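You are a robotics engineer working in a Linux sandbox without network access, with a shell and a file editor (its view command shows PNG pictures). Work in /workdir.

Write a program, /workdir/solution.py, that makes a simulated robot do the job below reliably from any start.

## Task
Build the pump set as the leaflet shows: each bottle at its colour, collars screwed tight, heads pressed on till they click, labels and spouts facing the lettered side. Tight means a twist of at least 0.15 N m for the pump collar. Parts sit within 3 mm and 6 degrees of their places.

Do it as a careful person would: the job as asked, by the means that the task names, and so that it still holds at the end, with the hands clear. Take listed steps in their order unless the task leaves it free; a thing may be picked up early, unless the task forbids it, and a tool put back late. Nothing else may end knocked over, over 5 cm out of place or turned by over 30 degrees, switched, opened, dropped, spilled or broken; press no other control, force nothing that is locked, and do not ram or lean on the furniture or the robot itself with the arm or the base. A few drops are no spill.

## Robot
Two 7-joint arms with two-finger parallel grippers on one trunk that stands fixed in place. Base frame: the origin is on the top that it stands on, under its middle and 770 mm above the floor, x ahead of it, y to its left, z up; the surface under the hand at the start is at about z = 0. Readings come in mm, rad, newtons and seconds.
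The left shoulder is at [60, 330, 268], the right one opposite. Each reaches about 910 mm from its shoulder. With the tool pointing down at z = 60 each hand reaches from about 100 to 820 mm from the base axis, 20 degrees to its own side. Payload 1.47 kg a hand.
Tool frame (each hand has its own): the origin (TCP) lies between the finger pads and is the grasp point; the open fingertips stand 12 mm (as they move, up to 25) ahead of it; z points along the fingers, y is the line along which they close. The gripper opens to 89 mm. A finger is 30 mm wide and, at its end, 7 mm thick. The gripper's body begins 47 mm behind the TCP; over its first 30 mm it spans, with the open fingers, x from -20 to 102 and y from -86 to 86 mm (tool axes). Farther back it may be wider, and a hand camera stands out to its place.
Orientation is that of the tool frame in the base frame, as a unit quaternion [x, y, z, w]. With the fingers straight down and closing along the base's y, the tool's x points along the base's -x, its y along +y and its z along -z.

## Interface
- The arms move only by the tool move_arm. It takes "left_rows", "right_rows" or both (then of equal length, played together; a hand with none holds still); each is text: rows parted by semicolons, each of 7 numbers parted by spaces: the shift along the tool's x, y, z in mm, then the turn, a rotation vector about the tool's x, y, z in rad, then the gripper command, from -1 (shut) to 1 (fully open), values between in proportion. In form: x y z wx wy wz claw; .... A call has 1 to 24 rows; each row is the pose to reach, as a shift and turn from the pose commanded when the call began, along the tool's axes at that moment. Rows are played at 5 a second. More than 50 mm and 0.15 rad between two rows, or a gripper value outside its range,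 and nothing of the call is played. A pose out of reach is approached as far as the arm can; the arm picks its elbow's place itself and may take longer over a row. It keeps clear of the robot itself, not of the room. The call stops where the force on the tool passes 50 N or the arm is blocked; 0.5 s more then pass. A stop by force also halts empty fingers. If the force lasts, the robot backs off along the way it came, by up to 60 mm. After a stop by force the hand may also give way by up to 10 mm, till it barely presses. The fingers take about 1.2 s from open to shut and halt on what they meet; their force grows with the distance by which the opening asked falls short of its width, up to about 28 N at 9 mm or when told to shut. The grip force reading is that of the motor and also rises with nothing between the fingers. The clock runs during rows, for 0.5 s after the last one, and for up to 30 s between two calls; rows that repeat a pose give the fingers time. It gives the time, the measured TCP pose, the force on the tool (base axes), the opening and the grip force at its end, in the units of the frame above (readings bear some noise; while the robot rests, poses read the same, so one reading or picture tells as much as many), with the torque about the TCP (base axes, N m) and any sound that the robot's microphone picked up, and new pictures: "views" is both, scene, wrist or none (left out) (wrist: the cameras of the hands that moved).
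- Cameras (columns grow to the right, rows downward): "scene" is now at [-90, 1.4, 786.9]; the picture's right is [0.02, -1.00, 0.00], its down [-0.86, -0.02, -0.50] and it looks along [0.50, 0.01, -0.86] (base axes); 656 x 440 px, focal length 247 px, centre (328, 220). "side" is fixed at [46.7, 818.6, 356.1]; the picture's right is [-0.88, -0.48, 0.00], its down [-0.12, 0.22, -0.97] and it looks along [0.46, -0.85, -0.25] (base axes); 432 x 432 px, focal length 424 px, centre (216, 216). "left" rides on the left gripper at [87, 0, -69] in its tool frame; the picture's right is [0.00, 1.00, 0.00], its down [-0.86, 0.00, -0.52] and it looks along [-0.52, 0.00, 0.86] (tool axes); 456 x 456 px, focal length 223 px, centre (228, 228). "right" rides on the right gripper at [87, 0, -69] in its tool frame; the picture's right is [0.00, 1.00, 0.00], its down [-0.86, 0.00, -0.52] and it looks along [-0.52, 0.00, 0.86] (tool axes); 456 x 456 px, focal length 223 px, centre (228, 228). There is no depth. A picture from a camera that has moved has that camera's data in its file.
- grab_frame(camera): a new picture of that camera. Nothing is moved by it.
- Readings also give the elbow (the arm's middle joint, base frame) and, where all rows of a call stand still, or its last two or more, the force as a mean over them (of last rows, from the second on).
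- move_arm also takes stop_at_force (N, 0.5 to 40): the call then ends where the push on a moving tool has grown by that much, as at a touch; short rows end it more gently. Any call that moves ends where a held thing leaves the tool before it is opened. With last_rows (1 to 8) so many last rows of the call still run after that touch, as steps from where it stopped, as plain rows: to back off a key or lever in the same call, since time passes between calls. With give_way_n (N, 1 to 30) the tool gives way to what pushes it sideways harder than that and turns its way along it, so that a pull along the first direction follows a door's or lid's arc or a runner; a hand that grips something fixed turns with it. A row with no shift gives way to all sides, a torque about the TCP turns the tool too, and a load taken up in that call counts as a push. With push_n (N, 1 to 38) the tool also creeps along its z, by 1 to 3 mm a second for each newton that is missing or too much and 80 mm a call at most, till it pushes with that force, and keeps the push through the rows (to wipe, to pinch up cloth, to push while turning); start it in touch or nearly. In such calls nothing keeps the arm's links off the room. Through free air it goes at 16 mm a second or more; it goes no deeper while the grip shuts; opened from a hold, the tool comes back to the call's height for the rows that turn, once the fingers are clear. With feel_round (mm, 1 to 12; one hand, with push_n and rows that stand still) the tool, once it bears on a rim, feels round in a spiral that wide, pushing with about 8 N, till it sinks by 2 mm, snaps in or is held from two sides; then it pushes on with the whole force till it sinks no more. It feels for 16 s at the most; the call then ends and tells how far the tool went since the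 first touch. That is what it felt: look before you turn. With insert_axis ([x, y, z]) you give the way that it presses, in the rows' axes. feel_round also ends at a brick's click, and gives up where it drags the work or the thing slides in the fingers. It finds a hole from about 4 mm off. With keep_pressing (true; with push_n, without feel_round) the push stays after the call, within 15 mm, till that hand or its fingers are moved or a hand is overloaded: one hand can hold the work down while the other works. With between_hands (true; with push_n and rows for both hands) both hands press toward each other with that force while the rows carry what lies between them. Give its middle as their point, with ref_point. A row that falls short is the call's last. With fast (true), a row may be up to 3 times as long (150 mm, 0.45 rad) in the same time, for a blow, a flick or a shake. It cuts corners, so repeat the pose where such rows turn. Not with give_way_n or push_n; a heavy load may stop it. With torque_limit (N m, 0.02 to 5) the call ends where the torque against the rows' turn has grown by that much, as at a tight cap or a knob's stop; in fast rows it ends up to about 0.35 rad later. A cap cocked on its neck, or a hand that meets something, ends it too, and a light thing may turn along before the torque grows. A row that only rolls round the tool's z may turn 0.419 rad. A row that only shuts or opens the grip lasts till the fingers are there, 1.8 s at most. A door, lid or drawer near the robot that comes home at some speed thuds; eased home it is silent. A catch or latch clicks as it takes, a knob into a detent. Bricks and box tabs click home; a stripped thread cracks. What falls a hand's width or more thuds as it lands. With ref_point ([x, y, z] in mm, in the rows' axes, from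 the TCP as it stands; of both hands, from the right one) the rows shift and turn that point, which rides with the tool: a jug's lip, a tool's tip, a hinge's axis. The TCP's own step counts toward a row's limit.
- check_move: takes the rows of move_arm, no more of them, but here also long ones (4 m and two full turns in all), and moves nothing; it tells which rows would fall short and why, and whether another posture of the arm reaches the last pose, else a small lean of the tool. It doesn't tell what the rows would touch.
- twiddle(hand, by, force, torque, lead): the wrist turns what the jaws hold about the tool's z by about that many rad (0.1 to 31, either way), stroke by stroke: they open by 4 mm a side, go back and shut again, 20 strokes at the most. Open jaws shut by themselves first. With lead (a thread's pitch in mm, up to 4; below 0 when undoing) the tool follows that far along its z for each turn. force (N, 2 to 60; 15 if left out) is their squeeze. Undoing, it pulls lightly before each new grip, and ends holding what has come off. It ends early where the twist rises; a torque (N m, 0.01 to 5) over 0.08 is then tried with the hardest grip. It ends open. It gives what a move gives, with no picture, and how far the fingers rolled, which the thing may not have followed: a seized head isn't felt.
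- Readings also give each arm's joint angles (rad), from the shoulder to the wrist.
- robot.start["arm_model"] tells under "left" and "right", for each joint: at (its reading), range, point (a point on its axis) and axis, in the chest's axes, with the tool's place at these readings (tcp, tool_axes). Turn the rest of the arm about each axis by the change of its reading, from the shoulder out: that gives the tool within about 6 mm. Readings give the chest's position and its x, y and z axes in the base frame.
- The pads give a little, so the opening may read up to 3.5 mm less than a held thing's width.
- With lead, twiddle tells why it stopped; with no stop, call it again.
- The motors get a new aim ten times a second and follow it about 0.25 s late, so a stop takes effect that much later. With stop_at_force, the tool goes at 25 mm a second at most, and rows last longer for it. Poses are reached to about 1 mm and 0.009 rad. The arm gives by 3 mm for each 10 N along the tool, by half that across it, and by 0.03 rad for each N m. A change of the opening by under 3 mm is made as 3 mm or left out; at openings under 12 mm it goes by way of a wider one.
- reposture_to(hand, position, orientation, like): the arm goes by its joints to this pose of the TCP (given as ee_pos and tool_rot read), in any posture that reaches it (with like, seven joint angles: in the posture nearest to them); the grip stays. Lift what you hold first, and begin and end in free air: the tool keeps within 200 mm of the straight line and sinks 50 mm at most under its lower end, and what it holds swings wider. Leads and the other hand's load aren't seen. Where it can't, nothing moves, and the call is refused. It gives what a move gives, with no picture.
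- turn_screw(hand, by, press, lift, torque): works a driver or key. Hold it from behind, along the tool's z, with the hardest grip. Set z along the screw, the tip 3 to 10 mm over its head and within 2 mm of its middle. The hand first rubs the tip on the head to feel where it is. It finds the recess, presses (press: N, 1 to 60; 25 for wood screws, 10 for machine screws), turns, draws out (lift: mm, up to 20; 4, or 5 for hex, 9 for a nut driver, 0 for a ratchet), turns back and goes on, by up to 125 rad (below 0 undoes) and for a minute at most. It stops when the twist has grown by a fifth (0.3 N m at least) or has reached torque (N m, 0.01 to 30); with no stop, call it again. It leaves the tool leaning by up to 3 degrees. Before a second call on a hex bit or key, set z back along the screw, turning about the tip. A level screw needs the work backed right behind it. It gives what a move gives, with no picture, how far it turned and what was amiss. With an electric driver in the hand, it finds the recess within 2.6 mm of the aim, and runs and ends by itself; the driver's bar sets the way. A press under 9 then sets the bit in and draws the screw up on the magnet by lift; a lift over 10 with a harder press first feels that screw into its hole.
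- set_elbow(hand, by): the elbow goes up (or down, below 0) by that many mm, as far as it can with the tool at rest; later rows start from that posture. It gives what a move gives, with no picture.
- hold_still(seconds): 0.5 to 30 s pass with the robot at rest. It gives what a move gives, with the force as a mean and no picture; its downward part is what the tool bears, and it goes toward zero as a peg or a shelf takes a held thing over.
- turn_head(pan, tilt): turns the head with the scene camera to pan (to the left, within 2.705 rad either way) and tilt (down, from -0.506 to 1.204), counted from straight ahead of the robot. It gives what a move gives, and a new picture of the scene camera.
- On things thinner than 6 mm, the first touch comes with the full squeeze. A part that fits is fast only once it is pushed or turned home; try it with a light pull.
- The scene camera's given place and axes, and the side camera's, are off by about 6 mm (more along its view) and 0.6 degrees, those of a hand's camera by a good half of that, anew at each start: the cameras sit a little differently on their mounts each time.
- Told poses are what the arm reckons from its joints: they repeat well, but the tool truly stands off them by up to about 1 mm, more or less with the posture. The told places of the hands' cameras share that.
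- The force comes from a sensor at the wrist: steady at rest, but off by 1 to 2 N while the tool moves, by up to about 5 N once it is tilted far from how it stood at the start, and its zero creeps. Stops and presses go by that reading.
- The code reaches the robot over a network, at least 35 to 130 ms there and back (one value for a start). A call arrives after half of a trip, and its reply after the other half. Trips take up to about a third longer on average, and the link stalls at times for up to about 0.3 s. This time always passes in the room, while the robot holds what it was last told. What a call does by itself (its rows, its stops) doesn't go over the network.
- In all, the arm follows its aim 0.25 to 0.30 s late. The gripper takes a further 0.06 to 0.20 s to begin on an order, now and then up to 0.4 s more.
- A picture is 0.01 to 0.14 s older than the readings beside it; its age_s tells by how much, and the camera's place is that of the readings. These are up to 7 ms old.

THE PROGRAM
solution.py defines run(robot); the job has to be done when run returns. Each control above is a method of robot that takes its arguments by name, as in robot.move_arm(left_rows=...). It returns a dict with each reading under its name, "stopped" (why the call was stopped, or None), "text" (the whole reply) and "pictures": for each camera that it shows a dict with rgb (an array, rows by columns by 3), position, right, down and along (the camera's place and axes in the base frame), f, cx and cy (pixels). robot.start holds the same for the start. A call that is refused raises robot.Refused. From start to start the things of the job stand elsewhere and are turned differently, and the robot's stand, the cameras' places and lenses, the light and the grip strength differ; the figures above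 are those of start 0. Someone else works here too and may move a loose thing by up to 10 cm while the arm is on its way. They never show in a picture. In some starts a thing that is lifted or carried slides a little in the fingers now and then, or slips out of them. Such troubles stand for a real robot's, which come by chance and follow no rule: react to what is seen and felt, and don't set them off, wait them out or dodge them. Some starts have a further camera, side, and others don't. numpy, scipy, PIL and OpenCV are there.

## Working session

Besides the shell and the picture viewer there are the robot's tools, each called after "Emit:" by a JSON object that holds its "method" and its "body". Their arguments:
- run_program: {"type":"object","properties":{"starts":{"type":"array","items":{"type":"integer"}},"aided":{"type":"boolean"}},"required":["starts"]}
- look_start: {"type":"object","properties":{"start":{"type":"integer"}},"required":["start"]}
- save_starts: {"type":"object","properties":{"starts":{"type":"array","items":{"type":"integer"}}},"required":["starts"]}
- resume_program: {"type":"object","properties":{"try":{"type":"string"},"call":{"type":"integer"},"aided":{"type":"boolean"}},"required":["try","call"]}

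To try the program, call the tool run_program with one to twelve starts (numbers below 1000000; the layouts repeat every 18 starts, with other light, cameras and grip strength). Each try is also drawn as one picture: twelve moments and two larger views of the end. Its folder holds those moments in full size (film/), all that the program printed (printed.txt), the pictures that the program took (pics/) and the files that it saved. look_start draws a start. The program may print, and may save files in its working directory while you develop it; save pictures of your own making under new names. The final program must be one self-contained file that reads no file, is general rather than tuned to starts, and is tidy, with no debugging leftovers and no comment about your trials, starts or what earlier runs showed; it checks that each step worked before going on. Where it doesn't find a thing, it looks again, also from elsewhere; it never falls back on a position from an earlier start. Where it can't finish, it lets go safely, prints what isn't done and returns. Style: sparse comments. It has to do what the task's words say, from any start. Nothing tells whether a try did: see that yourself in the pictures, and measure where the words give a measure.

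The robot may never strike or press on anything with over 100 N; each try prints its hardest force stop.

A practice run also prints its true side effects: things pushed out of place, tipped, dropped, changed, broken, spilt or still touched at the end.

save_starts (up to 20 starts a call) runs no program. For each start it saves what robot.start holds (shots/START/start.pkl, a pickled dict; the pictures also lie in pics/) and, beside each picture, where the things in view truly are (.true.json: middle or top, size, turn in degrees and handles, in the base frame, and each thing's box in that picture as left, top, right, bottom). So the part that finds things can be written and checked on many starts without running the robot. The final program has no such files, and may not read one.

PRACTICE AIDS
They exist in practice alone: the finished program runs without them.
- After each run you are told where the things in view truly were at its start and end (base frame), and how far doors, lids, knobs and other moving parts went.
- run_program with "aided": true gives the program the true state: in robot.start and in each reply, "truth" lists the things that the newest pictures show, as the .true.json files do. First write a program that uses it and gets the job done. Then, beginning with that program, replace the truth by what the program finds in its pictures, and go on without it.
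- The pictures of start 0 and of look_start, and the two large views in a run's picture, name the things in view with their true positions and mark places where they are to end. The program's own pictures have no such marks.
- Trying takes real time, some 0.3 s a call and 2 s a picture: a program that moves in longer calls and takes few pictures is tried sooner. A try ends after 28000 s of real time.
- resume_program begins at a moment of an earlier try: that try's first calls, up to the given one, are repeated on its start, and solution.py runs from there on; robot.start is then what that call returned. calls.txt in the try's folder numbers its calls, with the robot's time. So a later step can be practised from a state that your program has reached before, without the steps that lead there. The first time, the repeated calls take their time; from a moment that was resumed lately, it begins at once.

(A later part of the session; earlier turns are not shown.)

```bash
cd /workdir; cat src/45_kinds.py src/50_arm.py
```

```text
# ---------------------------------------------------------------- the parts

DOWN = frame((0, 0, 0), -EZ, EX)


TAKE, GIVE, CLEAR = "to put it in its place", "to pass it to the other hand", "to get it out of a tight spot"


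class Grasp:
    """A pinch on a part's axis at a height, so far from the pads' middle line and tips. T is the tool in the part's frame."""

    def __init__(self, use, width, play, height, turn, aside, inset, cost):
        self.use, self.width, self.opening, self.cost = use, width, width + 2 * play, cost
        self.pinch = np.array([0, 0, height], float)
        self.T = pose(self.pinch) @ turn @ DOWN @ shift(aside, 0, inset - reach(width))


def takes(width, play, depths, azimuths):
    """Grasps from the part's top. A pitched pad has the axis near its low corner."""
    return [Grasp(TAKE, width, play, height, spin(azimuth) @ spin(pitch, EY), (inset - 15) * 2 * pitch, inset,
                  0.5 * i + 2 * abs(pitch) + extra)
            for i, (height, inset) in enumerate(depths) for azimuth, extra in azimuths for pitch in (0, -0.25, 0.25, -0.5, 0.5)]


def gives(width, play, depths, count):
    """Grasps that leave the part's top free."""
    return [Grasp(GIVE, width, play, height, spin(azimuth) @ spin(pitch, EY), (15 - edge) * np.clip(2 * np.sin(pitch), -1, 1),
                  inset, 4 + i + 16 * max(np.cos(pitch), 0) ** 2)
            for i, (height, edge, inset) in enumerate(depths) for azimuth in angles(count)
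            for pitch in np.radians([70, 80, 90, 105, 120, 140, 160, 180, 200, 220, 240, 255, 270, 280, 290])]


def ends(length):
    """Grasps on both ends of a lying part."""
    return [Grasp(CLEAR, length, 4.5, length / 2, spin(azimuth) @ spin(side * np.pi / 2, EX), 0, inset, 10 - 0.4 * inset)
            for inset in (1, -2, -4.5) for azimuth in angles(24) for side in (-1, 1)]


class Kind:
    """A sort of part: its shape, its looks, the ways it can lie (lean and roll), and how it is handled.

    level is the height of its origin once in place, entry how far above that it begins to engage,
    and drop the height from which it slides home by itself.
    """

    def __init__(self, name, pieces, probes, lies, period, waist, level, entry, drop, grasps):
        self.name, self.pieces, self.probes, self.tint = name, pieces, probes, probes[0][0]
        self.period, self.waist, self.level, self.entry, self.drop, self.grasps = period, waist, level, entry, drop, grasps
        self.points = np.vstack([piece.points for piece in pieces])
        self.middle = np.array([0, 0, (self.points[:, 2].min() + self.points[:, 2].max()) / 2])
        self.length, self.round = float(np.ptp(self.points, axis=0).max()), period < 1
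        self.corners = skin(pieces, 22)
        self.rests = [self.resting(spin(lean, EX) @ spin(roll) @ pose(-self.middle)) for lean, roll in lies]

    def resting(self, T):
        return shift(z=-apply(T, self.points)[:, 2].min()) @ T

    def apart(self, A, B):
        """The angle between two poses, leaving out turns that the shape doesn't show."""
        D = inv(A) @ B
        return np.hypot(tilt(D), wrap(np.arctan2(D[1, 0] - D[0, 1], D[0, 0] + D[1, 1]), self.period))

    def turns(self, count, floors, rests=None):
        return [shift(z=z) @ spin(a) @ rest for z in floors for rest in rests or self.rests for a in angles(count)
                if a < self.period - 0.01 or 0.1 < tilt(rest) < 3]


def bottle(colour):
    inside = np.vstack([box((-17, 17), (-17, 17), (8, 50, 76, 90)), ring(11, 104, 4)])
    outside = np.vstack([box((-31, 31), (-14, 14), (20, 90)), box((-30, 30), (-30, 30), (20, 90)), pad((-20, 20), (-9, 9), 108),
                         pad((-10, 10), (-10, 10), -9), [(0, 0, 120)] * 2])
    probes = [(colour, 1, inside), (colour, -0.8, outside), ("hole", 0.25, ring(5, 112, 4)),
              ("white", 0.3, box((-12, 12), (-12, 12), (54, 76))), ("white", -0.3, outside)]
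    return Kind(colour + " bottle", BOTTLE, probes, [(0, 0), (0.22, 0), (0.22, np.pi / 4), (np.pi / 2, 0)], np.pi / 2,
                waist=46.5, level=12, entry=28, drop=20,
                grasps=takes(48, 8, [(80, 13)], [(a, 0) for a in angles(4)]) + gives(48, 8, [(30, 15, 12), (42, 15, 8)], 4))


ALL_ROUND = [(a, 0) for a in angles(16)]
BOTTLES = [bottle(colour) for colour in COLOURS]
PUMPS = Kind("pump", PUMP, [("white", 1, box([0], [0], (-80, -60, -40, -25, -15, -5, 0, 5, 15, 28))),
                            ("white", -1, box((-17, 17), [0], (-80, -55, -30, -10, 12, 30)))],
             [(1.48, 0)], 0.1, waist=-5, level=124, entry=97, drop=15,
             grasps=takes(14.3, 8, [(12, 7.5)], ALL_ROUND) + gives(15, 6, [(-14, 6, 5)], 24))
COLLARS = Kind("collar", COLLAR, [("grey", 1, ring(12.5, 18, 10)), ("dark", 0.6, ring(3, 18, 4)),
                                  ("dark", -0.6, ring(12.5, 18, 10)), ("grey", -1, ring(25, 12, 10))],
               [(0, 0), (np.pi, 0), (np.pi / 2, 0)], 0.1, waist=10, level=116, entry=44, drop=6,
               grasps=takes(34, 5.5, [(11.5, 7), (14.5, 5)], ALL_ROUND) + gives(34, 5, [(1, 4.5, 5)], 24) + ends(20))
HEADS = Kind("head", HEAD, [("black", 1, np.vstack([lathe((4, 4), (7, 17), n=4), [(0, -17, 18.5), (0, -25, 18), (0, -33, 16)]])),
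                            ("black", -1, np.vstack([ring(19, 15, 8)[[0, 1, 2, 3, 4, 5, 7]], pad((-10, 10), [-28], 17),
                                                    [(0, -19, 4), (0, 0, -7), (0, 0, 30)]]))],
             [(0, 0), (np.pi, 0)] + [(lean, s * 1.34) for lean in (1.3, 1.57) for s in (-1, 1)], 2 * np.pi,
             waist=15, level=148.8, entry=11, drop=9.3,
             grasps=takes(24.8, 6, [(17.5, 7.5), (18, 5)], [(s * np.pi / 2 + d, abs(d)) for s in (-1, 1) for d in (0, -0.3, 0.3)])
             + gives(17.2, 5, [(2.5, 5, 5), (3, 4, 3.2)], 36) + ends(22.8))


# ---------------------------------------------------------------- arms

CRUISE = 200.0


def clicked(reply):
    return any(line.startswith("heard") and ("snap" in line or "click" in line) for line in reply["text"].splitlines())


class Setback(Exception):
    """A step that did not work out; it may be tried again."""


def turn_between(A, B):
    """The rotation vectors that turn each A into its B."""
    sine = np.cross(A, B, axis=1).sum(2) / 2
    size = np.maximum(np.linalg.norm(sine, axis=1), 1e-9)
    return sine * (np.arctan2(size, ((A * B).sum((1, 2)) - 1) / 2) / size)[:, None]


class Chain:
    """An arm's kinematics, for many postures at once."""

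    def __init__(self, model, chest):
        self.at, (self.low, self.high) = np.array(model["at"]), np.array(model["range"]).T
        self.points, self.axes = np.array(model["point"]) + chest, unit(model["axis"])
        self.tool = frame(np.array(model["tcp"]) + chest, model["tool_axes"][2], model["tool_axes"][0])
        self.skew = [np.cross(np.eye(3), axis) for axis in self.axes]

    def forward(self, q):
        T = np.tile(np.eye(4), (len(q), 1, 1))
        points, axes = np.zeros((2, len(q), 7, 3))
        for i, K in enumerate(self.skew):
            points[:, i] = T[:, :3, :3] @ self.points[i] + T[:, :3, 3]
            axes[:, i] = T[:, :3, :3] @ self.axes[i]
            a = (q[:, i] - self.at[i])[:, None, None]
            T[:, :3, :3] = T[:, :3, :3] @ (np.eye(3) + np.sin(a) * K + (1 - np.cos(a)) * (K @ K))
            T[:, :3, 3] = points[:, i] - T[:, :3, :3] @ self.points[i]
        return points, axes, T @ self.tool

    def solve(self, q, goal, rounds, tidy=0.0):
        """Postures near q that reach the goals, and by how much they miss. tidy lifts the elbow and eases the joints."""
        for left in range(rounds, -1, -1):
            points, axes, T = self.forward(q)
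            turn = turn_between(T[:, :3, :3], goal[:, :3, :3])
            miss = np.hstack([(goal[:, :3, 3] - T[:, :3, 3]) / 300, turn])
            if not left:
                return q, 300 * np.linalg.norm(miss, axis=1)
            J = np.concatenate([np.cross(axes, T[:, None, :3, 3] - points) / 300, axes], 2)
            wish = np.zeros_like(q)
            if tidy and left > 4:
                wish[:, :3] = np.cross(axes[:, :3], points[:, 3:4] - points[:, :3])[..., 2] / 400
                wish[:, 2] -= 0.25 * q[:, 2]
                wish += 1.5 * (np.maximum(self.low + 0.5 - q, 0) - np.maximum(q - self.high + 0.5, 0))
                wish *= tidy
            rest = miss - (wish[:, None] @ J)[:, 0]
            step = wish + (J @ np.linalg.solve(J.transpose(0, 2, 1) @ J + 1e-3 * np.eye(6), rest[..., None]))[..., 0]
            step /= np.maximum(np.abs(step).max(1, keepdims=True) / 0.4, 1)
            q = np.clip(q + step, self.low + 0.02, self.high - 0.02)

    def margin(self, q):
        return np.minimum(q - self.low, self.high - q).min(-1)


@functools.lru_cache(None)
def hand_skin(width):
    backs = finger_backs(width)
    return np.vstack([skin(finger_pads(width) + backs[::3], 4), skin(backs[1::3] + backs[2::3] + PALM + LENS, 10)])


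def nearest(solids, X, within):
    """The distance from each point to the nearest of the solids, up to a limit."""
    flat = X.reshape(-1, 3)
    room, (x, y, z) = np.full(len(flat), float(within)), np.ascontiguousarray(flat.T)
    for pieces, T in solids:
        for piece in pieces:
            if piece.facing is None:
                corners = apply(T, piece.points)
                low, high = corners.min(0) - within, corners.max(0) + within
                near = np.flatnonzero((z < high[2]) & (y > low[1]) & (y < high[1]) & (x > low[0]) & (x < high[0]))
                room[near] = np.minimum(room[near], piece.distance(apply(inv(T), flat[near])))
    return room.reshape(X.shape[:-1])


def upright(at, yaw):
    """The tool pointing down, with its camera toward yaw."""
    return pose(at, yaw * EZ) @ DOWN


def above(T, load=()):
    """The pose raised till wrist, hand and load are higher than all that stands on the table."""
    X = np.vstack([lathe((22, 26), (90, -50), (65, -270), n=12), box((106,), (-16, 16), (-64, -100)), *load])
    return shift(z=max(CRUISE - apply(T, X)[:, 2].min(), 0)) @ T


class Arm:
    def __init__(self, robot, name, state):
        self.robot, self.name, self.state = robot, name, state
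        self.chain = Chain(state["arm_model"][name], np.array(state["chest position"], float))
        self.side = 1 if name == "left" else -1
        self.mount = Mount(CAMERA)
        self.opening, self.load, self.other, self.sent = OPEN, None, None, self.T
        seed = np.array([[self.side * self.chain.axes[0, 2] * 0.85, -0.3, 0, 2.2, 0, 1.2, 0]])
        parks = np.array([upright((190, 490 * self.side, 365), yaw) for yaw in angles(12)])
        q, miss = self.chain.solve(np.repeat(seed, len(parks), 0), parks, 45, tidy=0.5)
        self.rest = q[np.argmin(miss + np.abs(q[:, 6]))]

    @property
    def T(self):
        return pose(self.state[self.name + "_ee_pos"], Rotation.from_quat(self.state[self.name + "_tool_rot"]).as_rotvec())

    @property
    def aim(self):
        """The commanded pose, which rows count from."""
        T = self.T
        return self.sent if gap(self.sent, T) < 3 and norm(rotvec(inv(T) @ self.sent)) < 0.03 else T

    @property
    def q(self):
        return np.array(self.state[self.name + "_joint angles"], float)

    @property
    def width(self):
        return float(self.state[self.name + "_grip_width"])

    @property
    def aside(self):
        return self.side * self.T[1, 3] > 470 and self.T[2, 3] > 300

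    @property
    def carried(self):
        return () if self.load is None else apply(self.load.T, self.load.kind.corners)

    def call(self, control, goal=None, **arguments):
        reply = getattr(self.robot, control)(**arguments)
        self.state.update(reply)
        self.sent = self.T if goal is None or reply["stopped"] else goal
        return reply

    def look(self):
        picture = self.robot.grab_frame(camera=self.name)["pictures"][self.name]
        carrier = frame(picture["position"], picture["along"], picture["right"]) @ inv(CAMERA)
        carrier[:3, 3] = self.T[:3, 3]
        view = View(picture, self.mount, carrier, self.width)
        if self.load:
            view.cover(self.load.kind.pieces, carrier @ self.load.T, 4)
        return view

    def balls(self, q, width, load=()):
        """Spheres that enclose the arm (the first 11), the hand and what it holds."""
        points, _, T = self.chain.forward(q)
        chain = [(0, 3, t, r) for t, r in ((0.3, 72), (0.55, 70), (0.8, 70), (1, 80))]
        chain += [(3, 4, t, r) for t, r in ((0.22, 70), (0.42, 58), (0.62, 52), (0.82, 55), (1, 62))]
        chain += [(4, 6, 0.5, 56), (4, 6, 1, 46)]
        arm = np.stack([points[:, a] * (1 - t) + points[:, b] * t for a, b, t, _ in chain], 1)
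        y, knee = width / 2 + 5, np.interp(width, (0, 89), (44, 72))
        hand = [(88, 0, -82, 25), (55, 0, -112, 14), (-42, 0, -100, 28)]
        for s in (-1, 1):
            hand += [(0, 18 * s, -120, 42), (0, 20 * s, -72, 36), (0, knee * s, -55, 20),
                     (0, y * s, reach(width) - 14, 18), (0, (y + 6) * s, reach(width) - 40, 20)]
        hand = np.array(hand + [(*point, 5) for point in load], float)
        centres = np.concatenate([arm, hand[:, :3] @ T[:, :3, :3].transpose(0, 2, 1) + T[:, None, :3, 3]], 1)
        return centres, np.array([c[3] for c in chain] + list(hand[:, 3]), float)

    def room(self, q, solids, width, beside, load=(), aloft=False):
        """The room in each posture to the things, the feet and the other arm; aloft, the hand's room counts too."""
        centres, radii = self.balls(q, width, load)
        count = len(radii) if aloft else 11
        room = (nearest(solids, centres[:, 1:count], 140) - radii[1:count]).min(1)
        if aloft:
            room = np.minimum(room, (centres[:, 4:, 2] - radii[4:]).min(1) - CRUISE + 30)
        for arm, first in ((self, 7), (self.other, 0)):
            offset = centres[:, first:] - arm.chain.points[0]
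            offset[..., 2] = np.maximum(offset[..., 2], 0)
            bulge = np.interp(centres[:, first:, 2], (130, 220), (48, 62))
            room = np.minimum(room, (np.linalg.norm(offset, axis=2) - bulge - radii[first:]).min(1))
        theirs, sizes = self.other.balls(beside[None], self.other.width)
        apart = np.linalg.norm(centres[:, :count, None] - theirs, axis=3) - radii[:count, None] - sizes
        return np.minimum(room, apart.min((1, 2)))

    def postures(self, paths, solids, width, load=(), roll=(0, 0), beside=None):
        """For each path of tool poses: the cost of the best posture that can follow it, and that posture above its start.

        roll is how far the tool must be free to turn about its z at the path's end; beside is the
        other arm's posture, if it isn't to be put aside.
        """
        if beside is None:
            beside = self.other.q if self.other.aside else self.other.rest
        paths = np.array([[above(path[0], load), *path] for path in paths])
        chain, shoulder = self.chain, self.chain.points[0]
        seeds = np.array([(0, -0.3, 0, 2.2, j5, j6, j7) for j7 in (-2, 0, 2)
                          for j5, j6 in ((0, 1.2), (1.4, 1), (-1.4, 1), (2.6, -1), (-2.6, -1))], float)
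        goals = np.repeat(paths[:, -1], len(seeds), 0)
        q = np.tile(seeds, (len(paths), 1))
        way = goals[:, :3, 3] - 200 * goals[:, :3, 2] - shoulder
        q[:, 0] = np.arctan2(way[:, 1], way[:, 0]) * chain.axes[0, 2]
        q, miss = chain.solve(q, goals, 45, tidy=0.5)
        alive = np.flatnonzero(miss < 1)
        costs, starts = np.full(len(goals), np.inf), q.copy()
        if len(alive):
            q = q[alive]
            _, axes, T = chain.forward(q)
            sense = (axes[:, 6] * T[:, :3, 2]).sum(1)
            margin = np.min([chain.margin(q + np.outer(sense * r, np.eye(7)[6])) for r in roll], 0)
            room, worst, bend = self.room(q, solids, width, beside), np.zeros(len(q)), q[:, 3]
            for k in range(paths.shape[1] - 1, 0, -1):
                for part in (0.34, 0.67, 1):
                    goal = np.array([blend(path[k], path[k - 1], part) for path in paths])[alive // len(seeds)]
                    q, miss = chain.solve(q, goal, 5)
                    margin, worst, bend = np.minimum(margin, chain.margin(q)), np.maximum(worst, miss), np.minimum(bend, q[:, 3])
                room = np.minimum(room, self.room(q, solids, width, beside, load, aloft=k == 1))
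            elbow = chain.forward(q)[0][:, 3, 2]
            cost = (0.12 * np.abs(q - self.q).max(1) + 5 * np.maximum(0.4 - margin, 0) + np.maximum(25 - room, 0) / 15
                    + np.maximum(540 - elbow, 0) / 100 + 1.0 * (np.abs(q[:, 4]) > 2) + 0.2 * np.abs(q[:, 2])
                    + 4 * np.maximum(1.3 - bend, 0))
            costs[alive] = np.where((worst < 1.5) & (margin > 0.1) & (room > 2) & (bend > 0.75), cost, np.inf)
            starts[alive] = q
        best = costs.reshape(len(paths), -1).argmin(1) + len(seeds) * np.arange(len(paths))
        return costs[best], starts[best]

    def route(self, goal, solids):
        """Postures to pass on the way to the goal, high over the table."""
        start, chain = self.q, self.chain
        room = functools.partial(self.room, solids=solids, width=self.width, beside=self.other.q, load=self.carried, aloft=True)
        ends = room(np.array([start, goal]))

        def lack(stops):
            q = np.vstack([np.linspace(a, b, int(np.abs(a - b).max() / 0.05) + 2) for a, b in zip(stops, stops[1:])])
            need = np.minimum(ends[0] + 40 * np.abs(q - start).max(1), ends[1] + 40 * np.abs(q - goal).max(1))
            return (np.minimum(need - 3, 20) - room(q)).max()

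        def raised(q, level):
            T = chain.forward(q[None])[2][0]
            return chain.solve(q[None], (shift(z=max(level - T[2, 3], 0)) @ T)[None], 12)[0][0]

        def routes():
            random = np.random.default_rng(0)
            middle = (start + goal) / 2
            yield [start, goal]
            for level in (280, 340, 400):
                yield [start, raised(middle, level), goal]
                yield [start, raised(start, level), raised(middle, level), raised(goal, level), goal]
            for _ in range(200):
                level = random.uniform(250, 420)
                aside = np.clip(middle + random.normal(0, random.uniform(0.2, 0.9), 7), chain.low + 0.2, chain.high - 0.2)
                yield [start, raised(start, level), raised(aside, level), raised(goal, level), goal]

        least, best = np.inf, None
        for stops in routes():
            least, best = min((least, best), (lack(stops), stops), key=lambda pair: pair[0])
            if least <= 0:
                break
        if least > 18:
            raise Setback("no free way for the %s arm" % self.name)
        for k in range(len(best) - 2, 0, -1):
            if lack(best[:k] + best[k + 1:]) <= max(least, 0):
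                del best[k]
        return best[1:]

    def travel(self, goal, solids):
        """Rises, then swings to a posture."""
        high = above(self.T, self.carried)
        if gap(high, self.T) > 5:
            self.move(high)
        if np.abs(goal - self.q).max() > 0.01:
            for stop in self.route(goal, solids):
                self.swing(stop)

    def repose(self, goal):
        T = self.chain.forward(goal[None])[2][0]
        return self.call("reposture_to", T, hand=self.name, position=T[:3, 3].tolist(), like=goal.tolist(),
                         orientation=Rotation.from_matrix(T[:3, :3]).as_quat().tolist())["stopped"]

    def swing(self, goal):
        """Goes by the joints to a posture: in halves where the whole would bow too far or is refused, a small rest by rows."""
        start = self.q
        way = self.chain.forward(np.linspace(start, goal, 15))[2]
        at = way[:, :3, 3]
        bow = np.linalg.norm(at - np.linspace(at[0], at[-1], 15), axis=1).max()
        if bow < 170 and at[:, 2].min() > min(at[0, 2], at[-1, 2]) - 40:
            with contextlib.suppress(self.robot.Refused):
                if self.repose(goal) and gap(self.T, way[-1]) > 10:
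                    with contextlib.suppress(self.robot.Refused):
                        self.repose(start)
                    raise Setback("the %s arm met something on its way" % self.name)
                return
        if np.abs(goal - start).max() > 0.4:
            self.swing((start + goal) / 2)
            self.swing(goal)
        else:
            self.move(way[-1])
            if gap(self.T, way[-1]) > 10 or np.abs(goal - self.q).max() > 0.4:
                raise Setback("the %s arm can't go its way" % self.name)

    def play(self, rows, goal=None, **options):
        claw = np.clip(self.opening / 44.5 - 1, -1, 1) if self.opening < OPEN else 1
        text = ";".join(" ".join("%.4f" % v for v in (*row, claw)) for row in rows)
        return self.call("move_arm", goal, **{self.name + "_rows": text}, **options)

    def move(self, *goals, step=45.0, opening=None, **options):
        """Goes along straight lines through the poses; the reply tells how it ended."""
        if opening is not None:
            self.opening = opening
        poses = [self.aim]
        for goal in goals:
            last = poses[-1]
            n = max(1, int(np.ceil(max(gap(last, goal) / step, norm(rotvec(inv(last) @ goal)) / 0.14))))
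            poses += [blend(last, goal, (i + 1) / n) for i in range(n)]
        for first in range(1, len(poses), 24):
            some = poses[first:first + 24]
            rows = [inv(poses[first - 1]) @ T for T in some]
            reply = self.play([(*row[:3, 3], *rotvec(row)) for row in rows], some[-1], **options)
            if reply["stopped"]:
                break
        return reply

    def grip(self, opening):
        self.move(self.aim, opening=opening)
        return self.width

    def feel(self, within):
        """Pushes gently down and feels round for the way in."""
        self.play(np.zeros((6, 6)), push_n=8, feel_round=within, insert_axis=(-self.T[2, :3]).tolist())

    def roll(self, sense, step, **options):
        """Turns the tool about its z as far as the wrist allows; returns why it was stopped, if it was."""
        _, axes, T = self.chain.forward(self.q[None])
        onward = sense * np.dot(axes[0, 6], T[0, :3, 2]) > 0
        free = self.chain.high[6] - self.q[6] if onward else self.q[6] - self.chain.low[6]
        rows = [(0, 0, 0, 0, 0, sense * step * (i + 1)) for i in range(min(int((free - 0.3) / step), 22))]
        return self.play(rows, **options)["stopped"] if rows else None
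```

```bash
cd /workdir; cat src/60_world.py
```

```text
# ---------------------------------------------------------------- what is where

class Surprise(Setback):
    """Something isn't where it was thought to be; the table has to be looked over again."""


class Part:
    """A loose part. T is its pose in the base frame or, while it is held, in the tool's."""

    def __init__(self, kind, T, views, sure):
        self.kind, self.T, self.views, self.sure = kind, T, views, sure
        self.grasp, self.origin = None, T

    @property
    def centre(self):
        return apply(self.T, self.kind.middle)


def level(kind, T):
    """Stands a nearly upright part straight."""
    if tilt(T) > 0.1:
        return T
    return pose(apply(T, kind.middle), heading(T) * EZ) @ pose(-kind.middle)


class World:
    def __init__(self):
        self.caddy = self.rack = self.leaflet = None
        self.fence = -480.0
        self.loose, self.stacks, self.tight = [], [[], [], []], [False] * 3

    def seat(self, kind, k):
        sunk = THREAD * (kind is COLLARS and self.tight[k])
        return self.caddy @ shift(PITCH * (k - 1), 0, kind.level - sunk)

    def seated(self, but=None):
        return [(kind.pieces, self.seat(kind, k)) for k, stack in enumerate(self.stacks) for kind in stack if (kind, k) != but]

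    def fixtures(self):
        return [(MAST + FEET, np.eye(4)), (LEAFLET, self.leaflet), (RACK[1:2], self.rack @ shift(z=-2))]

    def screens(self, but=None):
        """What may hide a part from a camera."""
        return (self.fixtures() + [(CADDY[:1], self.caddy)] + self.seated(but)
                + [(part.kind.pieces, part.T) for part in self.loose if part is not but and part.kind in BOTTLES])

    def solids(self, but=None):
        """What the arms have to keep clear of. The sides of the table aren't looked over, so they count as full."""
        sides = [Piece(box((100, 700), (-1000, self.fence - away), (0, high))) for away, high in ((0, 310), (170, 450))]
        solids = [(MAST + BOUNDS + sides, np.eye(4))]
        if self.leaflet is None:
            return solids + [([Piece(box((430, 900), (-480, 700), (0, 275)))], np.eye(4))]
        return (solids + [(LEAFLET, self.leaflet), (RACK, self.rack), (CADDY, self.caddy)] + self.seated(but)
                + [(part.kind.pieces, part.T) for part in self.loose if part is not but])

    def find_fixtures(self, views):
        filled = [(colour, 0.3, pad(PITCH * (k - 1) + np.array([-17, 17]), (-17, 17), 100))
                  for k, colour in enumerate(COLOURS) if self.stacks[k]]
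        score, caddy = spot(views, CADDY_PROBES + filled, angles(60), 4)
        other, rack = spot(views, RACK_PROBES, angles(60), 6)
        if min(score, other) < 0.6:
            raise Surprise("the caddy or the rack isn't in sight")
        self.caddy, self.rack = caddy, rack
        if self.leaflet is None:
            self.fence = rack[1, 3] - 230
        self.leaflet = spot(views, LEAFLET_PROBES, np.radians(np.arange(-130, -49, 4)), 8)[1]

    def track_caddy(self, views, spans=(6, 4, 2, 0)):
        fit = refine([Body(CADDY, self.caddy, (3, 3, 0.2, 0.001, 0.001, 0.03), screens=self.fixtures() + self.seated())], views, spans)
        if fit.support < 0.5:
            raise Surprise("the caddy has moved")
        self.caddy = fit.T

    def find_parts(self, views, held):
        """Makes a new list of the loose parts."""
        self.rack = refine([Body(RACK_FACES, self.rack, (10, 10, 0.5, 0.001, 0.001, 0.1), screens=self.fixtures())],
                           [view for view in views if view.eye[2] > 350], (10, 6, 4, 2, 0)).T
        self.loose = []
        for x in (-PUMP_PITCH, 0, PUMP_PITCH):
            T = self.rack @ shift(x, SHELF_Y, SHELF_TOP)
            near = best_views(views, T[:3, 3], 20)
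            fit = refine([Body(PUMP[2:], T, (3, 3, 0.3, 0.003, 0.003, 0))], near, (5, 3, 2, 0))
            if fit.support > 0.45:
                self.loose.append(Part(PUMPS, fit.T, near, True))
        for kind in BOTTLES + [PUMPS, COLLARS, HEADS]:
            known = [part.kind for part in self.loose + held] + sum(self.stacks, [])
            missing = (1 if kind in BOTTLES else 3) - known.count(kind)
            if missing > 0:
                self.loose += self.search(kind, missing, views)

    def search(self, kind, count, views):
        screens, large = self.screens(), kind.length > 100
        turns = kind.turns(24 if large else 12, [4])
        scores, places = sweep(views, kind.probes, turns, *FLOOR, 5 if kind in BOTTLES else 3, screens)
        scores[:, nearest(screens, np.dstack([places, np.full(places.shape[:2], 30)]), 9) < 6] = -9
        found = []
        for score, T in peaks(scores, places, turns, count + 2, 60 if large else 28):
            if score > 0.25 and sum(fit.support > 0.7 for _, fit, _ in found) < count:
                centre = apply(T, kind.middle)
                near = best_views(views, centre, 0.4 * kind.length)
                if len(near) > 1:
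                    fits = identify(kind, near, centre, screens)
                    taken = [part.centre for part in self.loose] + [apply(fit.T, kind.middle) for _, fit, _ in found]
                    if fits[0].merit + score > 1.1 and all(norm(apply(fits[0].T, kind.middle) - other) > 15 for other in taken):
                        found.append((fits[0].merit + 0.5 * score, fits[0], near))
        found.sort(key=lambda entry: -entry[0])
        return [Part(kind, level(kind, fit.T), views if kind in BOTTLES else near, fit.support > 0.65 and tilt(fit.T) < 0.1)
                for _, fit, near in found[:count]]

    def track(self, part, views, spans):
        """Follows a loose part in new pictures."""
        kind, lean = part.kind, 0.004 if tilt(part.T) < 0.02 else 0.02
        fit = refine([Body(kind.pieces, part.T, (2, 2, 0.4, lean, lean, 0.05), kind.middle, screens=self.screens(part))], views, spans)
        if fit.count > 15:
            if fit.support < 0.45:
                raise Surprise("the %s has moved" % kind.name)
            part.T = fit.T

    def on_seat(self, kind, k, views, rises=(0,), slack=(0.7, 0.7, 2, 0.005, 0.005, 0.1)):
        """Fits a part at or over its place on a bottle."""
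        pieces = [Piece(piece.points) for piece in PUMP[2:]] if kind is PUMPS else kind.pieces
        screens = [(CADDY[:1], self.caddy)] + self.seated((kind, k))
        fits = [refine([Body(pieces, shift(z=rise) @ self.seat(kind, k), slack, kind.middle, screens=screens)],
                       views, (3, 2, 1, 0)) for rise in rises]
        return max(fits, key=lambda fit: fit.support)
```

```bash
cd /workdir; cat src/70_job.py
```

```text
# ---------------------------------------------------------------- the job

# Where each hand looks the table over from: x, y and the bearing of its camera in degrees.
LOOKOUTS = {"left": [(380, 90, -20), (270, 190, -140), (440, 340, 0), (330, 400, 100)],
            "right": [(320, -340, -100), (440, -280, 0), (260, -120, 140), (380, -20, 20)]}
BACK = shift(z=-45)
Way = collections.namedtuple("Way", "cost index arm posture")


def lean(tool):
    return np.pi - tilt(tool)


def offers(kind, giver, opening):
    """The grasps from the top that another hand, at that pose in the part's frame, leaves room for; with costs, the best first."""
    hand, found = [(finger_pads(opening) + finger_backs(opening) + PALM + LENS, giver)], []
    for grasp in kind.grasps:
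        if grasp.use is TAKE:
            room = nearest(hand, np.vstack([apply(grasp.T @ shift(z=z), hand_skin(grasp.opening)) for z in (0, -30)]), 10).min()
            if room > 2.5:
                found.append((grasp.cost + np.interp(room, (2.5, 5, 10), (3, 1, 0)), grasp))
    return sorted(found, key=lambda offer: offer[0])


class Job:
    def __init__(self, robot):
        state = dict(robot.start)
        self.arms = left, right = Arm(robot, "left", state), Arm(robot, "right", state)
        left.other, right.other = right, left
        self.world = World()
        self.surveys, self.stale, self.calibrated = 0, True, set()
        self.failed = []

    # ------------------------------------------------------------ getting there

    def ways(self, arms, paths, costs, width, but=None, load=(), count=10, **options):
        """The paths of the tool that are free and within reach, the best first."""
        solids, X = self.world.solids(but), hand_skin(width)
        around = solids + [(FEET + TABLE, np.eye(4))]
        costs = np.array(costs, float) + [lean(path[-1]) for path in paths]
        for k, path in enumerate(paths):
            if lean(path[-1]) > 0.85 or nearest(around, apply(path[-1], X), 2).min() < 1.0:
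                costs[k] = np.inf
                continue
            passed = [shift(z=z) @ path[-1] for z in (8, 40)] + [blend(path[0], path[-1], 0.5), path[0], shift(z=60) @ path[0]]
            room = nearest(around, np.vstack([apply(T, X[::2]) for T in passed]), 12).min()
            costs[k] += np.inf if room < 2 else np.interp(room, (2, 5, 10), (4, 1.5, 0))
        found = []
        for arm in arms:
            own = costs + [2.0 * sum(name == arm.name and gap(T, path[-1]) < 8 and norm(rotvec(inv(T) @ path[-1])) < 0.5
                                     for name, T in self.failed) for path in paths]
            own += 0.4 * (not arm.other.aside) + max(-arm.side * paths[0][-1][1, 3], 0) / 400
            order = [k for k in np.argsort(own) if own[k] < np.inf]
            if norm(paths[0][-1][:2, 3] - arm.chain.points[0, :2]) < 820:
                for first in range(0, min(len(order), 3 * count), count):
                    some = order[first:first + count]
                    extra, postures = arm.postures([paths[k] for k in some], solids, width, load, **options)
                    found += [Way(own[k] + c, k, arm, q) for k, c, q in zip(some, extra, postures) if c < np.inf]
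                    if extra.min() < 2:
                        break
        return sorted(found, key=lambda way: way.cost)

    def park(self, arm):
        if not arm.aside:
            arm.travel(arm.rest, self.world.solids())

    def go(self, way):
        self.park(way.arm.other)
        way.arm.travel(way.posture, self.world.solids())

    def peek(self, arms, target, bearing, out, up):
        """A picture of a point, taken from about that bearing; none if no hand can get there."""
        options = [(turn, rise) for turn in (0, -0.45, 0.45, -0.9, 0.9) for rise in (0, 50, 100)]
        paths = [[upright(target + apply(spin(bearing + turn), (out, 0, up + rise)), bearing + turn)] for turn, rise in options]
        costs = [1.5 * abs(turn) + rise / 50 for turn, rise in options]
        for arm in arms:
            width = arm.load.grasp.width if arm.load else arm.opening
            for way in self.ways([arm], paths, costs, width, load=arm.carried, count=5)[:1]:
                with contextlib.suppress(Setback):
                    self.go(way)
                    arm.move(paths[way.index][0])
                    return [arm.look()]
        return []

    def nearest_first(self, point):
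        """The free arms, the one that is handier for a point first."""
        return sorted((arm for arm in self.arms if not arm.load), key=lambda arm: 150 * arm.aside - arm.side * point[1])

    def circle(self, arms, target, up):
        away = target - arms[0].chain.points[0]
        return [view for turn in (-1.6, 0, 1.6) for view in self.peek(arms, target, np.arctan2(away[1], away[0]) + turn, 0, up)]

    # ------------------------------------------------------------ looking

    def survey(self):
        """Looks the table over, each time from other places, and finds what is on it."""
        world, views = self.world, []
        aside = (0, 0, 0) if not self.surveys else np.random.default_rng(self.surveys).uniform(-1, 1, 3) * (40, 40, 0.5)
        self.surveys += 1
        for arm in self.arms:
            own = []
            if not arm.load and arm.opening < OPEN:
                arm.grip(OPEN)
            for x, y, bearing in LOOKOUTS[arm.name]:
                own += self.peek([arm], np.array([x + aside[0], y + aside[1], 0]), np.radians(bearing) + aside[2], 0, 330)
            if own:
                balance(own)
            views += own
        world.find_fixtures(views)
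        for arm in self.arms:
            if arm not in self.calibrated:
                views += self.calibrate(arm, views)
        world.track_caddy(views, (10, 6, 4, 2, 0))
        world.find_parts(views, [arm.load for arm in self.arms if arm.load])
        self.stale = False

    def calibrate(self, arm, views):
        world = self.world
        away = world.caddy[:3, 3] - arm.chain.points[0]
        near = [view for turn in (-2.1, 0, 2.1)
                for view in self.peek([arm], world.caddy[:3, 3], np.arctan2(away[1], away[0]) + turn, 0, 150)]
        fit = len(near) > 1 and calibrate(near, [view for view in views if view.mount is arm.mount], world.caddy)
        if not fit or fit.support < 0.75:
            arm.mount.T = arm.mount.told.copy()
            raise Surprise("the caddy isn't where it was seen")
        world.caddy = fit.T
        self.calibrated.add(arm)
        return near

    def examine(self, part):
        """Makes sure how a loose part lies, and which face of a bottle has the label."""
        world, kind = self.world, part.kind
        arms, screens = self.nearest_first(part.centre), world.screens(part)
        if not part.sure:
            close = self.circle(arms, part.centre, 0.5 * kind.length + 70)
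            views = (close + best_views(part.views, part.centre, 0.4 * kind.length))[:5]
            fit = len(views) > 1 and identify(kind, views, part.centre, screens)[0]
            if not fit or fit.support < 0.5:
                raise Surprise("the %s isn't where it was seen" % kind.name)
            part.T, part.views, part.sure = level(kind, fit.T), close + part.views, True
        if kind in BOTTLES:
            for _ in range(4):
                part.T, margin = face_label(kind.tint, part.T, part.views, screens)
                if margin > 0.2:
                    return
                facing = -part.T[:3, 1] if abs(part.T[2, 1]) < 0.7 else part.T[:3, 0] * np.random.choice((-1, 1))
                part.views = part.views + self.peek(arms, part.centre, np.arctan2(facing[1], facing[0]), 90, 110)
            raise Surprise("the %s's label isn't to be seen" % kind.name)

    def check_load(self, arm, view):
        """Finds how the part sits in the fingers by now."""
        part = arm.load
        screens = [(finger_pads(arm.width) + finger_backs(arm.width), np.eye(4))]

        def fit(T, spans):
            body = Body(part.kind.pieces, T, (0.7, 0.2, 1, 0.006, 0.03, 0.04 if part.kind is HEADS else 0.006),
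                        part.grasp.pinch, True, screens)
            return refine([body], [view], spans)

        self.check_grip(arm)
        best = fit(part.T, (3, 2, 1, 0))
        if best.support < 0.6:
            pinch = apply(part.T, part.grasp.pinch)
            slid = [pose(pinch + (x, 0, z), turn * EY) @ pose(-pinch) @ part.T
                    for x in (-5, 0, 5) for z in (0, 6) for turn in (-0.2, 0, 0.2)]
            best = max([best] + [fit(fit(T, (6, 4, 3)).T, (2, 1, 0)) for T in slid], key=lambda body: body.support)
        if best.support > 0.35:
            part.T = best.T

    def check_grip(self, arm):
        if arm.load and arm.width < 0.5 * arm.load.grasp.width:
            name, arm.load = arm.load.kind.name, None
            raise Surprise("the %s slipped from the fingers" % name)

    # ------------------------------------------------------------ fetching

    def ways_in(self, arm, kind, k, grasp, tool):
        """The ways to a part's place with the tool at that pose in the part's frame, and the part's turn for each."""
        seat, turns = self.world.seat(kind, k), [spin(a) for a in angles(12 if kind.round else 1)]
        paths = [[shift(z=kind.entry + 10) @ seat @ turn @ tool, seat @ turn @ tool] for turn in turns]
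        ways = self.ways([arm], paths, np.zeros(len(paths)), grasp.opening, load=apply(inv(tool), kind.corners), count=6)
        return [(way, turns[way.index]) for way in ways]

    def plan(self, part, k):
        """The best way to take a part, so that one hand or the other can bring it to its place."""
        kind, screens = part.kind, self.world.screens(part)
        best, onward = (np.inf, None, None), {}
        for use in (TAKE, GIVE, CLEAR):
            grasps = [grasp for grasp in kind.grasps if grasp.use is use and grasp.cost < best[0] and lean(part.T @ grasp.T) < 0.85
                      and nearest([(kind.pieces, inv(grasp.T))], hand_skin(grasp.opening), 2).min() > 1]
            if not grasps:
                continue
            paths = [[part.T @ grasp.T @ BACK, part.T @ grasp.T] for grasp in grasps]
            costs = [grasp.cost + 2 * (not in_sight(screens, (path[0] @ CAMERA)[:3, 3], apply(part.T, [grasp.pinch]))[0])
                     for grasp, path in zip(grasps, paths)]
            load = apply(inv(grasps[0].T), kind.corners) if use is TAKE else ()
            for way in self.ways(self.arms, paths, costs, grasps[0].opening, part, load):
                grasp, cost = grasps[way.index], way.cost
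                if use is TAKE and cost + 0.3 < best[0]:
                    key = way.arm, (round(grasp.T[2, 0], 2), grasp.cost) if kind.round else way.index
                    if key not in onward:
                        onward[key] = min([w.cost for w, _ in self.ways_in(way.arm, kind, k, grasp, grasp.T)] + [np.inf])
                    cost += onward[key]
                elif use is GIVE and cost + 0.3 < best[0]:
                    cost += min([extra for extra, _ in offers(kind, grasp.T, grasp.opening)] + [np.inf])
                if cost + 0.3 < best[0]:
                    best = cost, way, grasp
        return best[1:]

    def fetch(self, kind, k):
        """Picks up a part of this kind; returns the arm that holds it."""
        parts = sorted((part for part in self.world.loose if part.kind is kind),
                       key=lambda part: (sum(gap(T, part.T) < 60 for _, T in self.failed), not part.sure, tilt(part.T) > 0.1))
        for part in parts:
            self.examine(part)
            way, grasp = self.plan(part, k)
            if way:
                self.failed.append((way.arm.name, part.T @ grasp.T))
                self.pick(part, way, grasp)
                self.failed.pop()
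                return way.arm
        raise Surprise("no %s is %s" % (kind.name, "within reach" if parts else "in sight"))

    def pick(self, part, way, grasp):
        arm, world = way.arm, self.world
        self.go(way)
        far = arm.look()
        world.track(part, [far], (5, 3, 2, 0))
        arm.move(part.T @ grasp.T @ BACK, opening=grasp.opening)
        world.track(part, [arm.look()], (4, 3, 2, 1, 0))
        goal = part.T @ grasp.T
        arm.move(goal @ shift(z=-28), step=10)
        arm.move(goal, step=6, stop_at_force=6)
        if gap(arm.T, goal) > 3 or abs(arm.grip(0) - grasp.width) > 4:
            self.let_go(arm, grasp)
            raise Surprise("the %s wasn't taken" % part.kind.name)
        world.loose.remove(part)
        part.origin, part.grasp, part.T, arm.load = part.T, grasp, inv(grasp.T), part
        arm.move(shift(z=20) @ arm.T, step=7)
        self.check_grip(arm)

    def let_go(self, arm, grasp):
        arm.grip(grasp.opening)
        arm.load = None
        arm.move(arm.T @ shift(z=-15), arm.T @ BACK, step=12)

    def hand_over(self, giver, k):
        """Passes a part that is held by its lower end to the other hand; returns that hand."""
        part, taker, solids = giver.load, giver.other, self.world.solids()
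        kind, standoff = part.kind, shift(z=-70)
        meetings = [frame((330, 0, 320), (np.sin(swing), taker.side * np.cos(swing), rise), EX) @ spin(a) @ pose(-part.grasp.pinch)
                    for swing in (0, -0.6) for rise in (0, 0.9) for a in angles(8)]
        giving, postures = giver.postures([[M @ inv(part.T)] for M in meetings], solids, giver.width, giver.carried)
        meetings = [(giving[i], meetings[i], postures[i]) for i in np.argsort(giving)[:14] if giving[i] < np.inf]
        best = np.inf, None, None
        for cost, grasp in offers(kind, inv(part.T), part.grasp.opening)[:10] if meetings else ():
            if cost + 2 < best[0]:
                cost += min([way.cost for way, _ in self.ways_in(taker, kind, k, grasp, grasp.T)] + [np.inf])
            if cost + 2 < best[0]:
                taking, _ = taker.postures([[M @ grasp.T @ standoff, M @ grasp.T] for _, M, _ in meetings], solids, grasp.opening,
                                           beside=giver.rest)
                best = min([best] + [(cost + c + own, grasp, q) for (c, _, q), own in zip(meetings, taking)], key=lambda entry: entry[0])
        cost, grasp, posture = best
        if cost == np.inf:
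            self.put_down(giver)
            raise Setback("the %s can't be passed on" % kind.name)
        self.go(Way(cost, 0, giver, posture))
        self.check_load(giver, giver.look())
        goal = giver.T @ part.T @ grasp.T
        taker.grip(grasp.opening)
        costs, postures = taker.postures([[goal @ standoff, goal]], solids, grasp.opening, beside=giver.q)
        if costs[0] == np.inf:
            raise Setback("the other hand can't reach the %s" % kind.name)
        taker.travel(postures[0], solids)
        taker.move(goal @ standoff)
        self.check_load(giver, giver.look())
        goal = giver.T @ part.T @ grasp.T
        taker.move(goal @ shift(z=-28), step=10)
        taker.move(goal, step=6, stop_at_force=5)
        if gap(taker.T, goal) > 3 or abs(taker.grip(0) - grasp.width) > 4:
            self.let_go(taker, grasp)
            taker.move(taker.T @ BACK)
            raise Setback("the %s wasn't taken over" % kind.name)
        self.let_go(giver, part.grasp)
        part.grasp, part.T, taker.load = grasp, inv(grasp.T), part
        giver.move(giver.T @ shift(z=-30))
        return taker

    def put_down(self, arm):
        """Sets what the hand holds on a free spot of the table."""
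        part, solids = arm.load, self.world.solids() + [(FEET, np.eye(4))]
        spots = pad(range(200, 501, 30), range(-300, 301, 30), 10)
        free = nearest(solids, spots, 110) - 0.1 * np.linalg.norm(spots - (330, 100 * arm.side, 0), axis=1)
        goals = [part.origin] + [pose(spots[free.argmax()] * (1, 1, 0)) @ spin(a) @ part.kind.resting(T)
                                 for T in (pose(-part.kind.middle), pose(turn=rotvec(part.origin))) for a in angles(8)]
        paths = [[shift(z=15) @ T @ inv(part.T), T @ inv(part.T)] for T in goals]
        ways = self.ways([arm], paths, [3] + [0] * 16, part.grasp.opening, load=arm.carried)
        if not ways:
            raise Setback("there is no place for the %s" % part.kind.name)
        self.go(ways[0])
        start, end = paths[ways[0].index]
        arm.move(start)
        arm.move(shift(z=-3) @ end, step=5, stop_at_force=3)
        self.world.loose.append(Part(part.kind, arm.T @ part.T, [], False))
        self.let_go(arm, part.grasp)

    # ------------------------------------------------------------ building

    def aim(self, kind, k, view):
        """The pose that a part is to take, on the axis of what is there already."""
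        world = self.world
        world.track_caddy([view])
        seat = world.seat(kind, k)
        if world.stacks[k]:
            under = world.stacks[k][-1]
            fit = world.on_seat(under, k, [view], slack=(0.7, 0.7, 0.2, 0.002, 0.002, 0.03))
            if fit.support > 0.5:
                seat[:2, 3] = fit.T[:2, 3]
        return seat

    def insert(self, arm, k):
        part, world = arm.load, self.world
        kind = part.kind
        ways = self.ways_in(arm, kind, k, part.grasp, inv(part.T))
        if not ways:
            self.put_down(arm)
            raise Setback("the %s can't be brought to its place as it is held" % kind.name)
        way, turn = ways[0]
        self.go(way)
        hover = shift(z=kind.entry + 9)
        for look in range(4):
            view = arm.look()
            self.check_load(arm, view)
            goal = self.aim(kind, k, view) @ turn @ inv(part.T)
            there = gap(arm.T, hover @ goal) < 3
            arm.move(hover @ goal, step=30)
            if there:
                break

        def left():
            return arm.T[2, 3] - goal[2, 3]

        arm.move(shift(z=-2.5) @ goal, step=5, stop_at_force=4)
        if left() > kind.drop:
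            arm.feel(3.5)
        self.check_grip(arm)
        if left() > kind.drop:
            arm.move(shift(z=kind.entry + 9 - left()) @ arm.T, step=10)
            raise Setback("the %s didn't go in" % kind.name)
        home = True
        if kind is HEADS:
            home = clicked(arm.move(shift(z=-left() - 8) @ arm.T, step=2, stop_at_force=26))
        elif left() > 2:
            arm.move(shift(z=-left() - 2.5) @ arm.T, step=5, stop_at_force=8)
        self.let_go(arm, part.grasp)
        world.stacks[k].append(kind)
        if not home:
            self.press_head(arm, k)
        self.check_seat(arm, kind, k)

    def press_head(self, arm, k):
        """Presses a head home with the shut fingers."""
        goal = upright(apply(self.world.seat(HEADS, k), (0, 0, HEAD[1].points[:, 2].max() + reach(0))), heading(arm.T))
        arm.move(shift(z=25) @ goal, opening=0)
        arm.move(shift(z=-10) @ goal, step=2, stop_at_force=32)
        arm.move(shift(z=25) @ goal)
        arm.grip(40)

    def check_seat(self, arm, kind, k):
        """Makes sure that the part stayed in its place; returns its pose."""
        world, views = self.world, [arm.look()]
        world.track_caddy(views)
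        seat, fit = world.seat(kind, k), world.on_seat(kind, k, views)
        if fit.support < 0.5 or gap(fit.T, seat) > 3:
            views += self.circle([arm], apply(seat, kind.middle), 100)
            fit = world.on_seat(kind, k, views, (0, 5, 12, 28), (3, 3, 4, 0.1, 0.1, 0.2))
            if fit.support < 0.3 or gap(fit.T, seat) > 4.5:
                world.stacks[k].pop()
                if fit.support < 0.5:
                    raise Surprise("the %s isn't in its place" % kind.name)
                world.loose.append(Part(kind, fit.T, views, True))
                raise Setback("the %s sits too high" % kind.name)
        return fit.T

    def install(self, kind, k):
        if kind not in self.world.stacks[k]:
            arm = next((arm for arm in self.arms if arm.load), None) or self.fetch(kind, k)
            if arm.load.grasp.use is CLEAR:
                self.put_down(arm)
                raise Setback("the %s lies awkwardly" % kind.name)
            self.insert(self.hand_over(arm, k) if arm.load.grasp.use is GIVE else arm, k)

    def regrip(self, kind, k, roll):
        """Takes hold, from straight above, of a part that is in its place; returns the arm, the grasp and the part's pose."""
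        world = self.world
        grasps = [grasp for grasp in kind.grasps if grasp.cost == 0]
        seat = world.seat(kind, k)
        ways = self.ways(self.nearest_first(seat[:3, 3]), [[seat @ grasp.T @ BACK, seat @ grasp.T] for grasp in grasps],
                         np.zeros(len(grasps)), grasps[0].opening, (kind, k), count=16, roll=roll)
        if not ways:
            raise Setback("the %s is out of reach" % kind.name)
        arm, grasp = ways[0].arm, grasps[ways[0].index]
        self.go(ways[0])
        world.track_caddy([arm.look()])
        arm.move(world.seat(kind, k) @ grasp.T @ BACK, opening=grasp.opening)
        view = arm.look()
        world.track_caddy([view])
        fit = world.on_seat(kind, k, [view], (0, -4), (0.7, 0.7, 1, 0.001, 0.001, 0.1))
        goal = fit.T @ grasp.T
        arm.move(goal @ shift(z=-28), step=10)
        arm.move(goal, step=6, stop_at_force=6)
        if gap(arm.T, goal) > 3 or abs(arm.grip(0) - grasp.width) > 4:
            self.let_go(arm, grasp)
            raise Surprise("the %s wasn't taken" % kind.name)
        return arm, grasp, fit.T

    def tighten(self, k):
        arm, grasp, _ = self.regrip(COLLARS, k, (0, 3.5))
        for _ in range(7):
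            if "torque" in (arm.roll(1, 0.25, push_n=4, torque_limit=0.18) or ""):
                break
            arm.grip(grasp.opening)
            arm.roll(-1, 0.4)
            arm.grip(0)
        for _ in range(3):
            stopped = arm.call("twiddle", hand=arm.name, by=4, torque=0.25, lead=3)["stopped"] or ""
            if "torque" in stopped:
                break
        arm.opening = arm.width
        arm.move(arm.T @ shift(z=-15), arm.T @ BACK, step=12)
        if "torque" not in stopped:
            raise Setback("a collar doesn't come tight")
        self.world.tight[k] = True
        self.check_seat(arm, COLLARS, k)

    def front_view(self):
        world = self.world
        front = -world.caddy[:3, 1]
        views = self.peek(self.nearest_first(world.caddy[:3, 3]), apply(world.caddy, (0, 0, 80)), np.arctan2(front[1], front[0]), 100, 130)
        if views:
            world.track_caddy(views)
        return views

    def check_labels(self):
        world, views = self.world, self.front_view()
        for k, kind in enumerate(BOTTLES):
            if views and world.stacks[k] == [kind]:
                seat = world.seat(kind, k)
                if tuple(face_label(kind.tint, seat, views, world.screens((kind, k)))[0][:3, 1]) != tuple(seat[:3, 1]):
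                    world.stacks[k].pop()
                    world.loose.append(Part(kind, seat, views, True))
        for k, kind in enumerate(BOTTLES):
            self.install(kind, k)

    def point_spout(self, k):
        for _ in range(3):
            views = self.front_view()
            seat = self.world.seat(HEADS, k)
            fit = self.world.on_seat(HEADS, k, views)
            if abs(heading(inv(seat) @ fit.T)) < 0.06:
                return
            arm, grasp, T = self.regrip(HEADS, k, (-0.3, 0.3))
            arm.move(arm.T @ spin(heading(inv(seat) @ T)))
            self.let_go(arm, grasp)
        raise Setback("a spout stays askew")

    def persist(self, step, *arguments):
        """Tries a step until it works; returns why it was given up, if it was."""
        for _ in range(7):
            try:
                if self.stale:
                    self.survey()
                return step(*arguments)
            except Setback as setback:
                reason, self.stale = str(setback), self.stale or isinstance(setback, Surprise)
                for arm in self.arms:
                    try:
                        self.check_grip(arm)
                    except Surprise:
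                        self.stale = True
        return reason

    def steps(self):
        for k, kind in enumerate(BOTTLES):
            yield "the %s in its pocket" % kind.name, self.install, kind, k
        yield "the labels to the front", self.check_labels
        for k, colour in enumerate(COLOURS):
            yield "the pump of the %s bottle" % colour, self.install, PUMPS, k
        for k, colour in enumerate(COLOURS):
            yield "the collar of the %s bottle" % colour, self.install, COLLARS, k
            yield "tightening the %s bottle's collar" % colour, self.tighten, k
        for k, colour in enumerate(COLOURS):
            yield "the head of the %s bottle" % colour, self.install, HEADS, k
        for k, colour in enumerate(COLOURS):
            yield "the check of the %s bottle's spout" % colour, self.point_spout, k

    def finish(self):
        for arm in self.arms:
            for _ in range(2):
                with contextlib.suppress(Setback, arm.robot.Refused):
                    if arm.load:
                        self.put_down(arm)
                    self.park(arm)


def run(robot):
    job = Job(robot)
    steps = list(job.steps())
    try:
        while steps:
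            reason = job.persist(*steps[0][1:])
            if reason:
                print("Gave up: %s." % reason)
                break
            steps.pop(0)
    finally:
        job.finish()
    print("Not done: %s." % "; ".join(step[0] for step in steps) if steps else "The pump set is built.")
```

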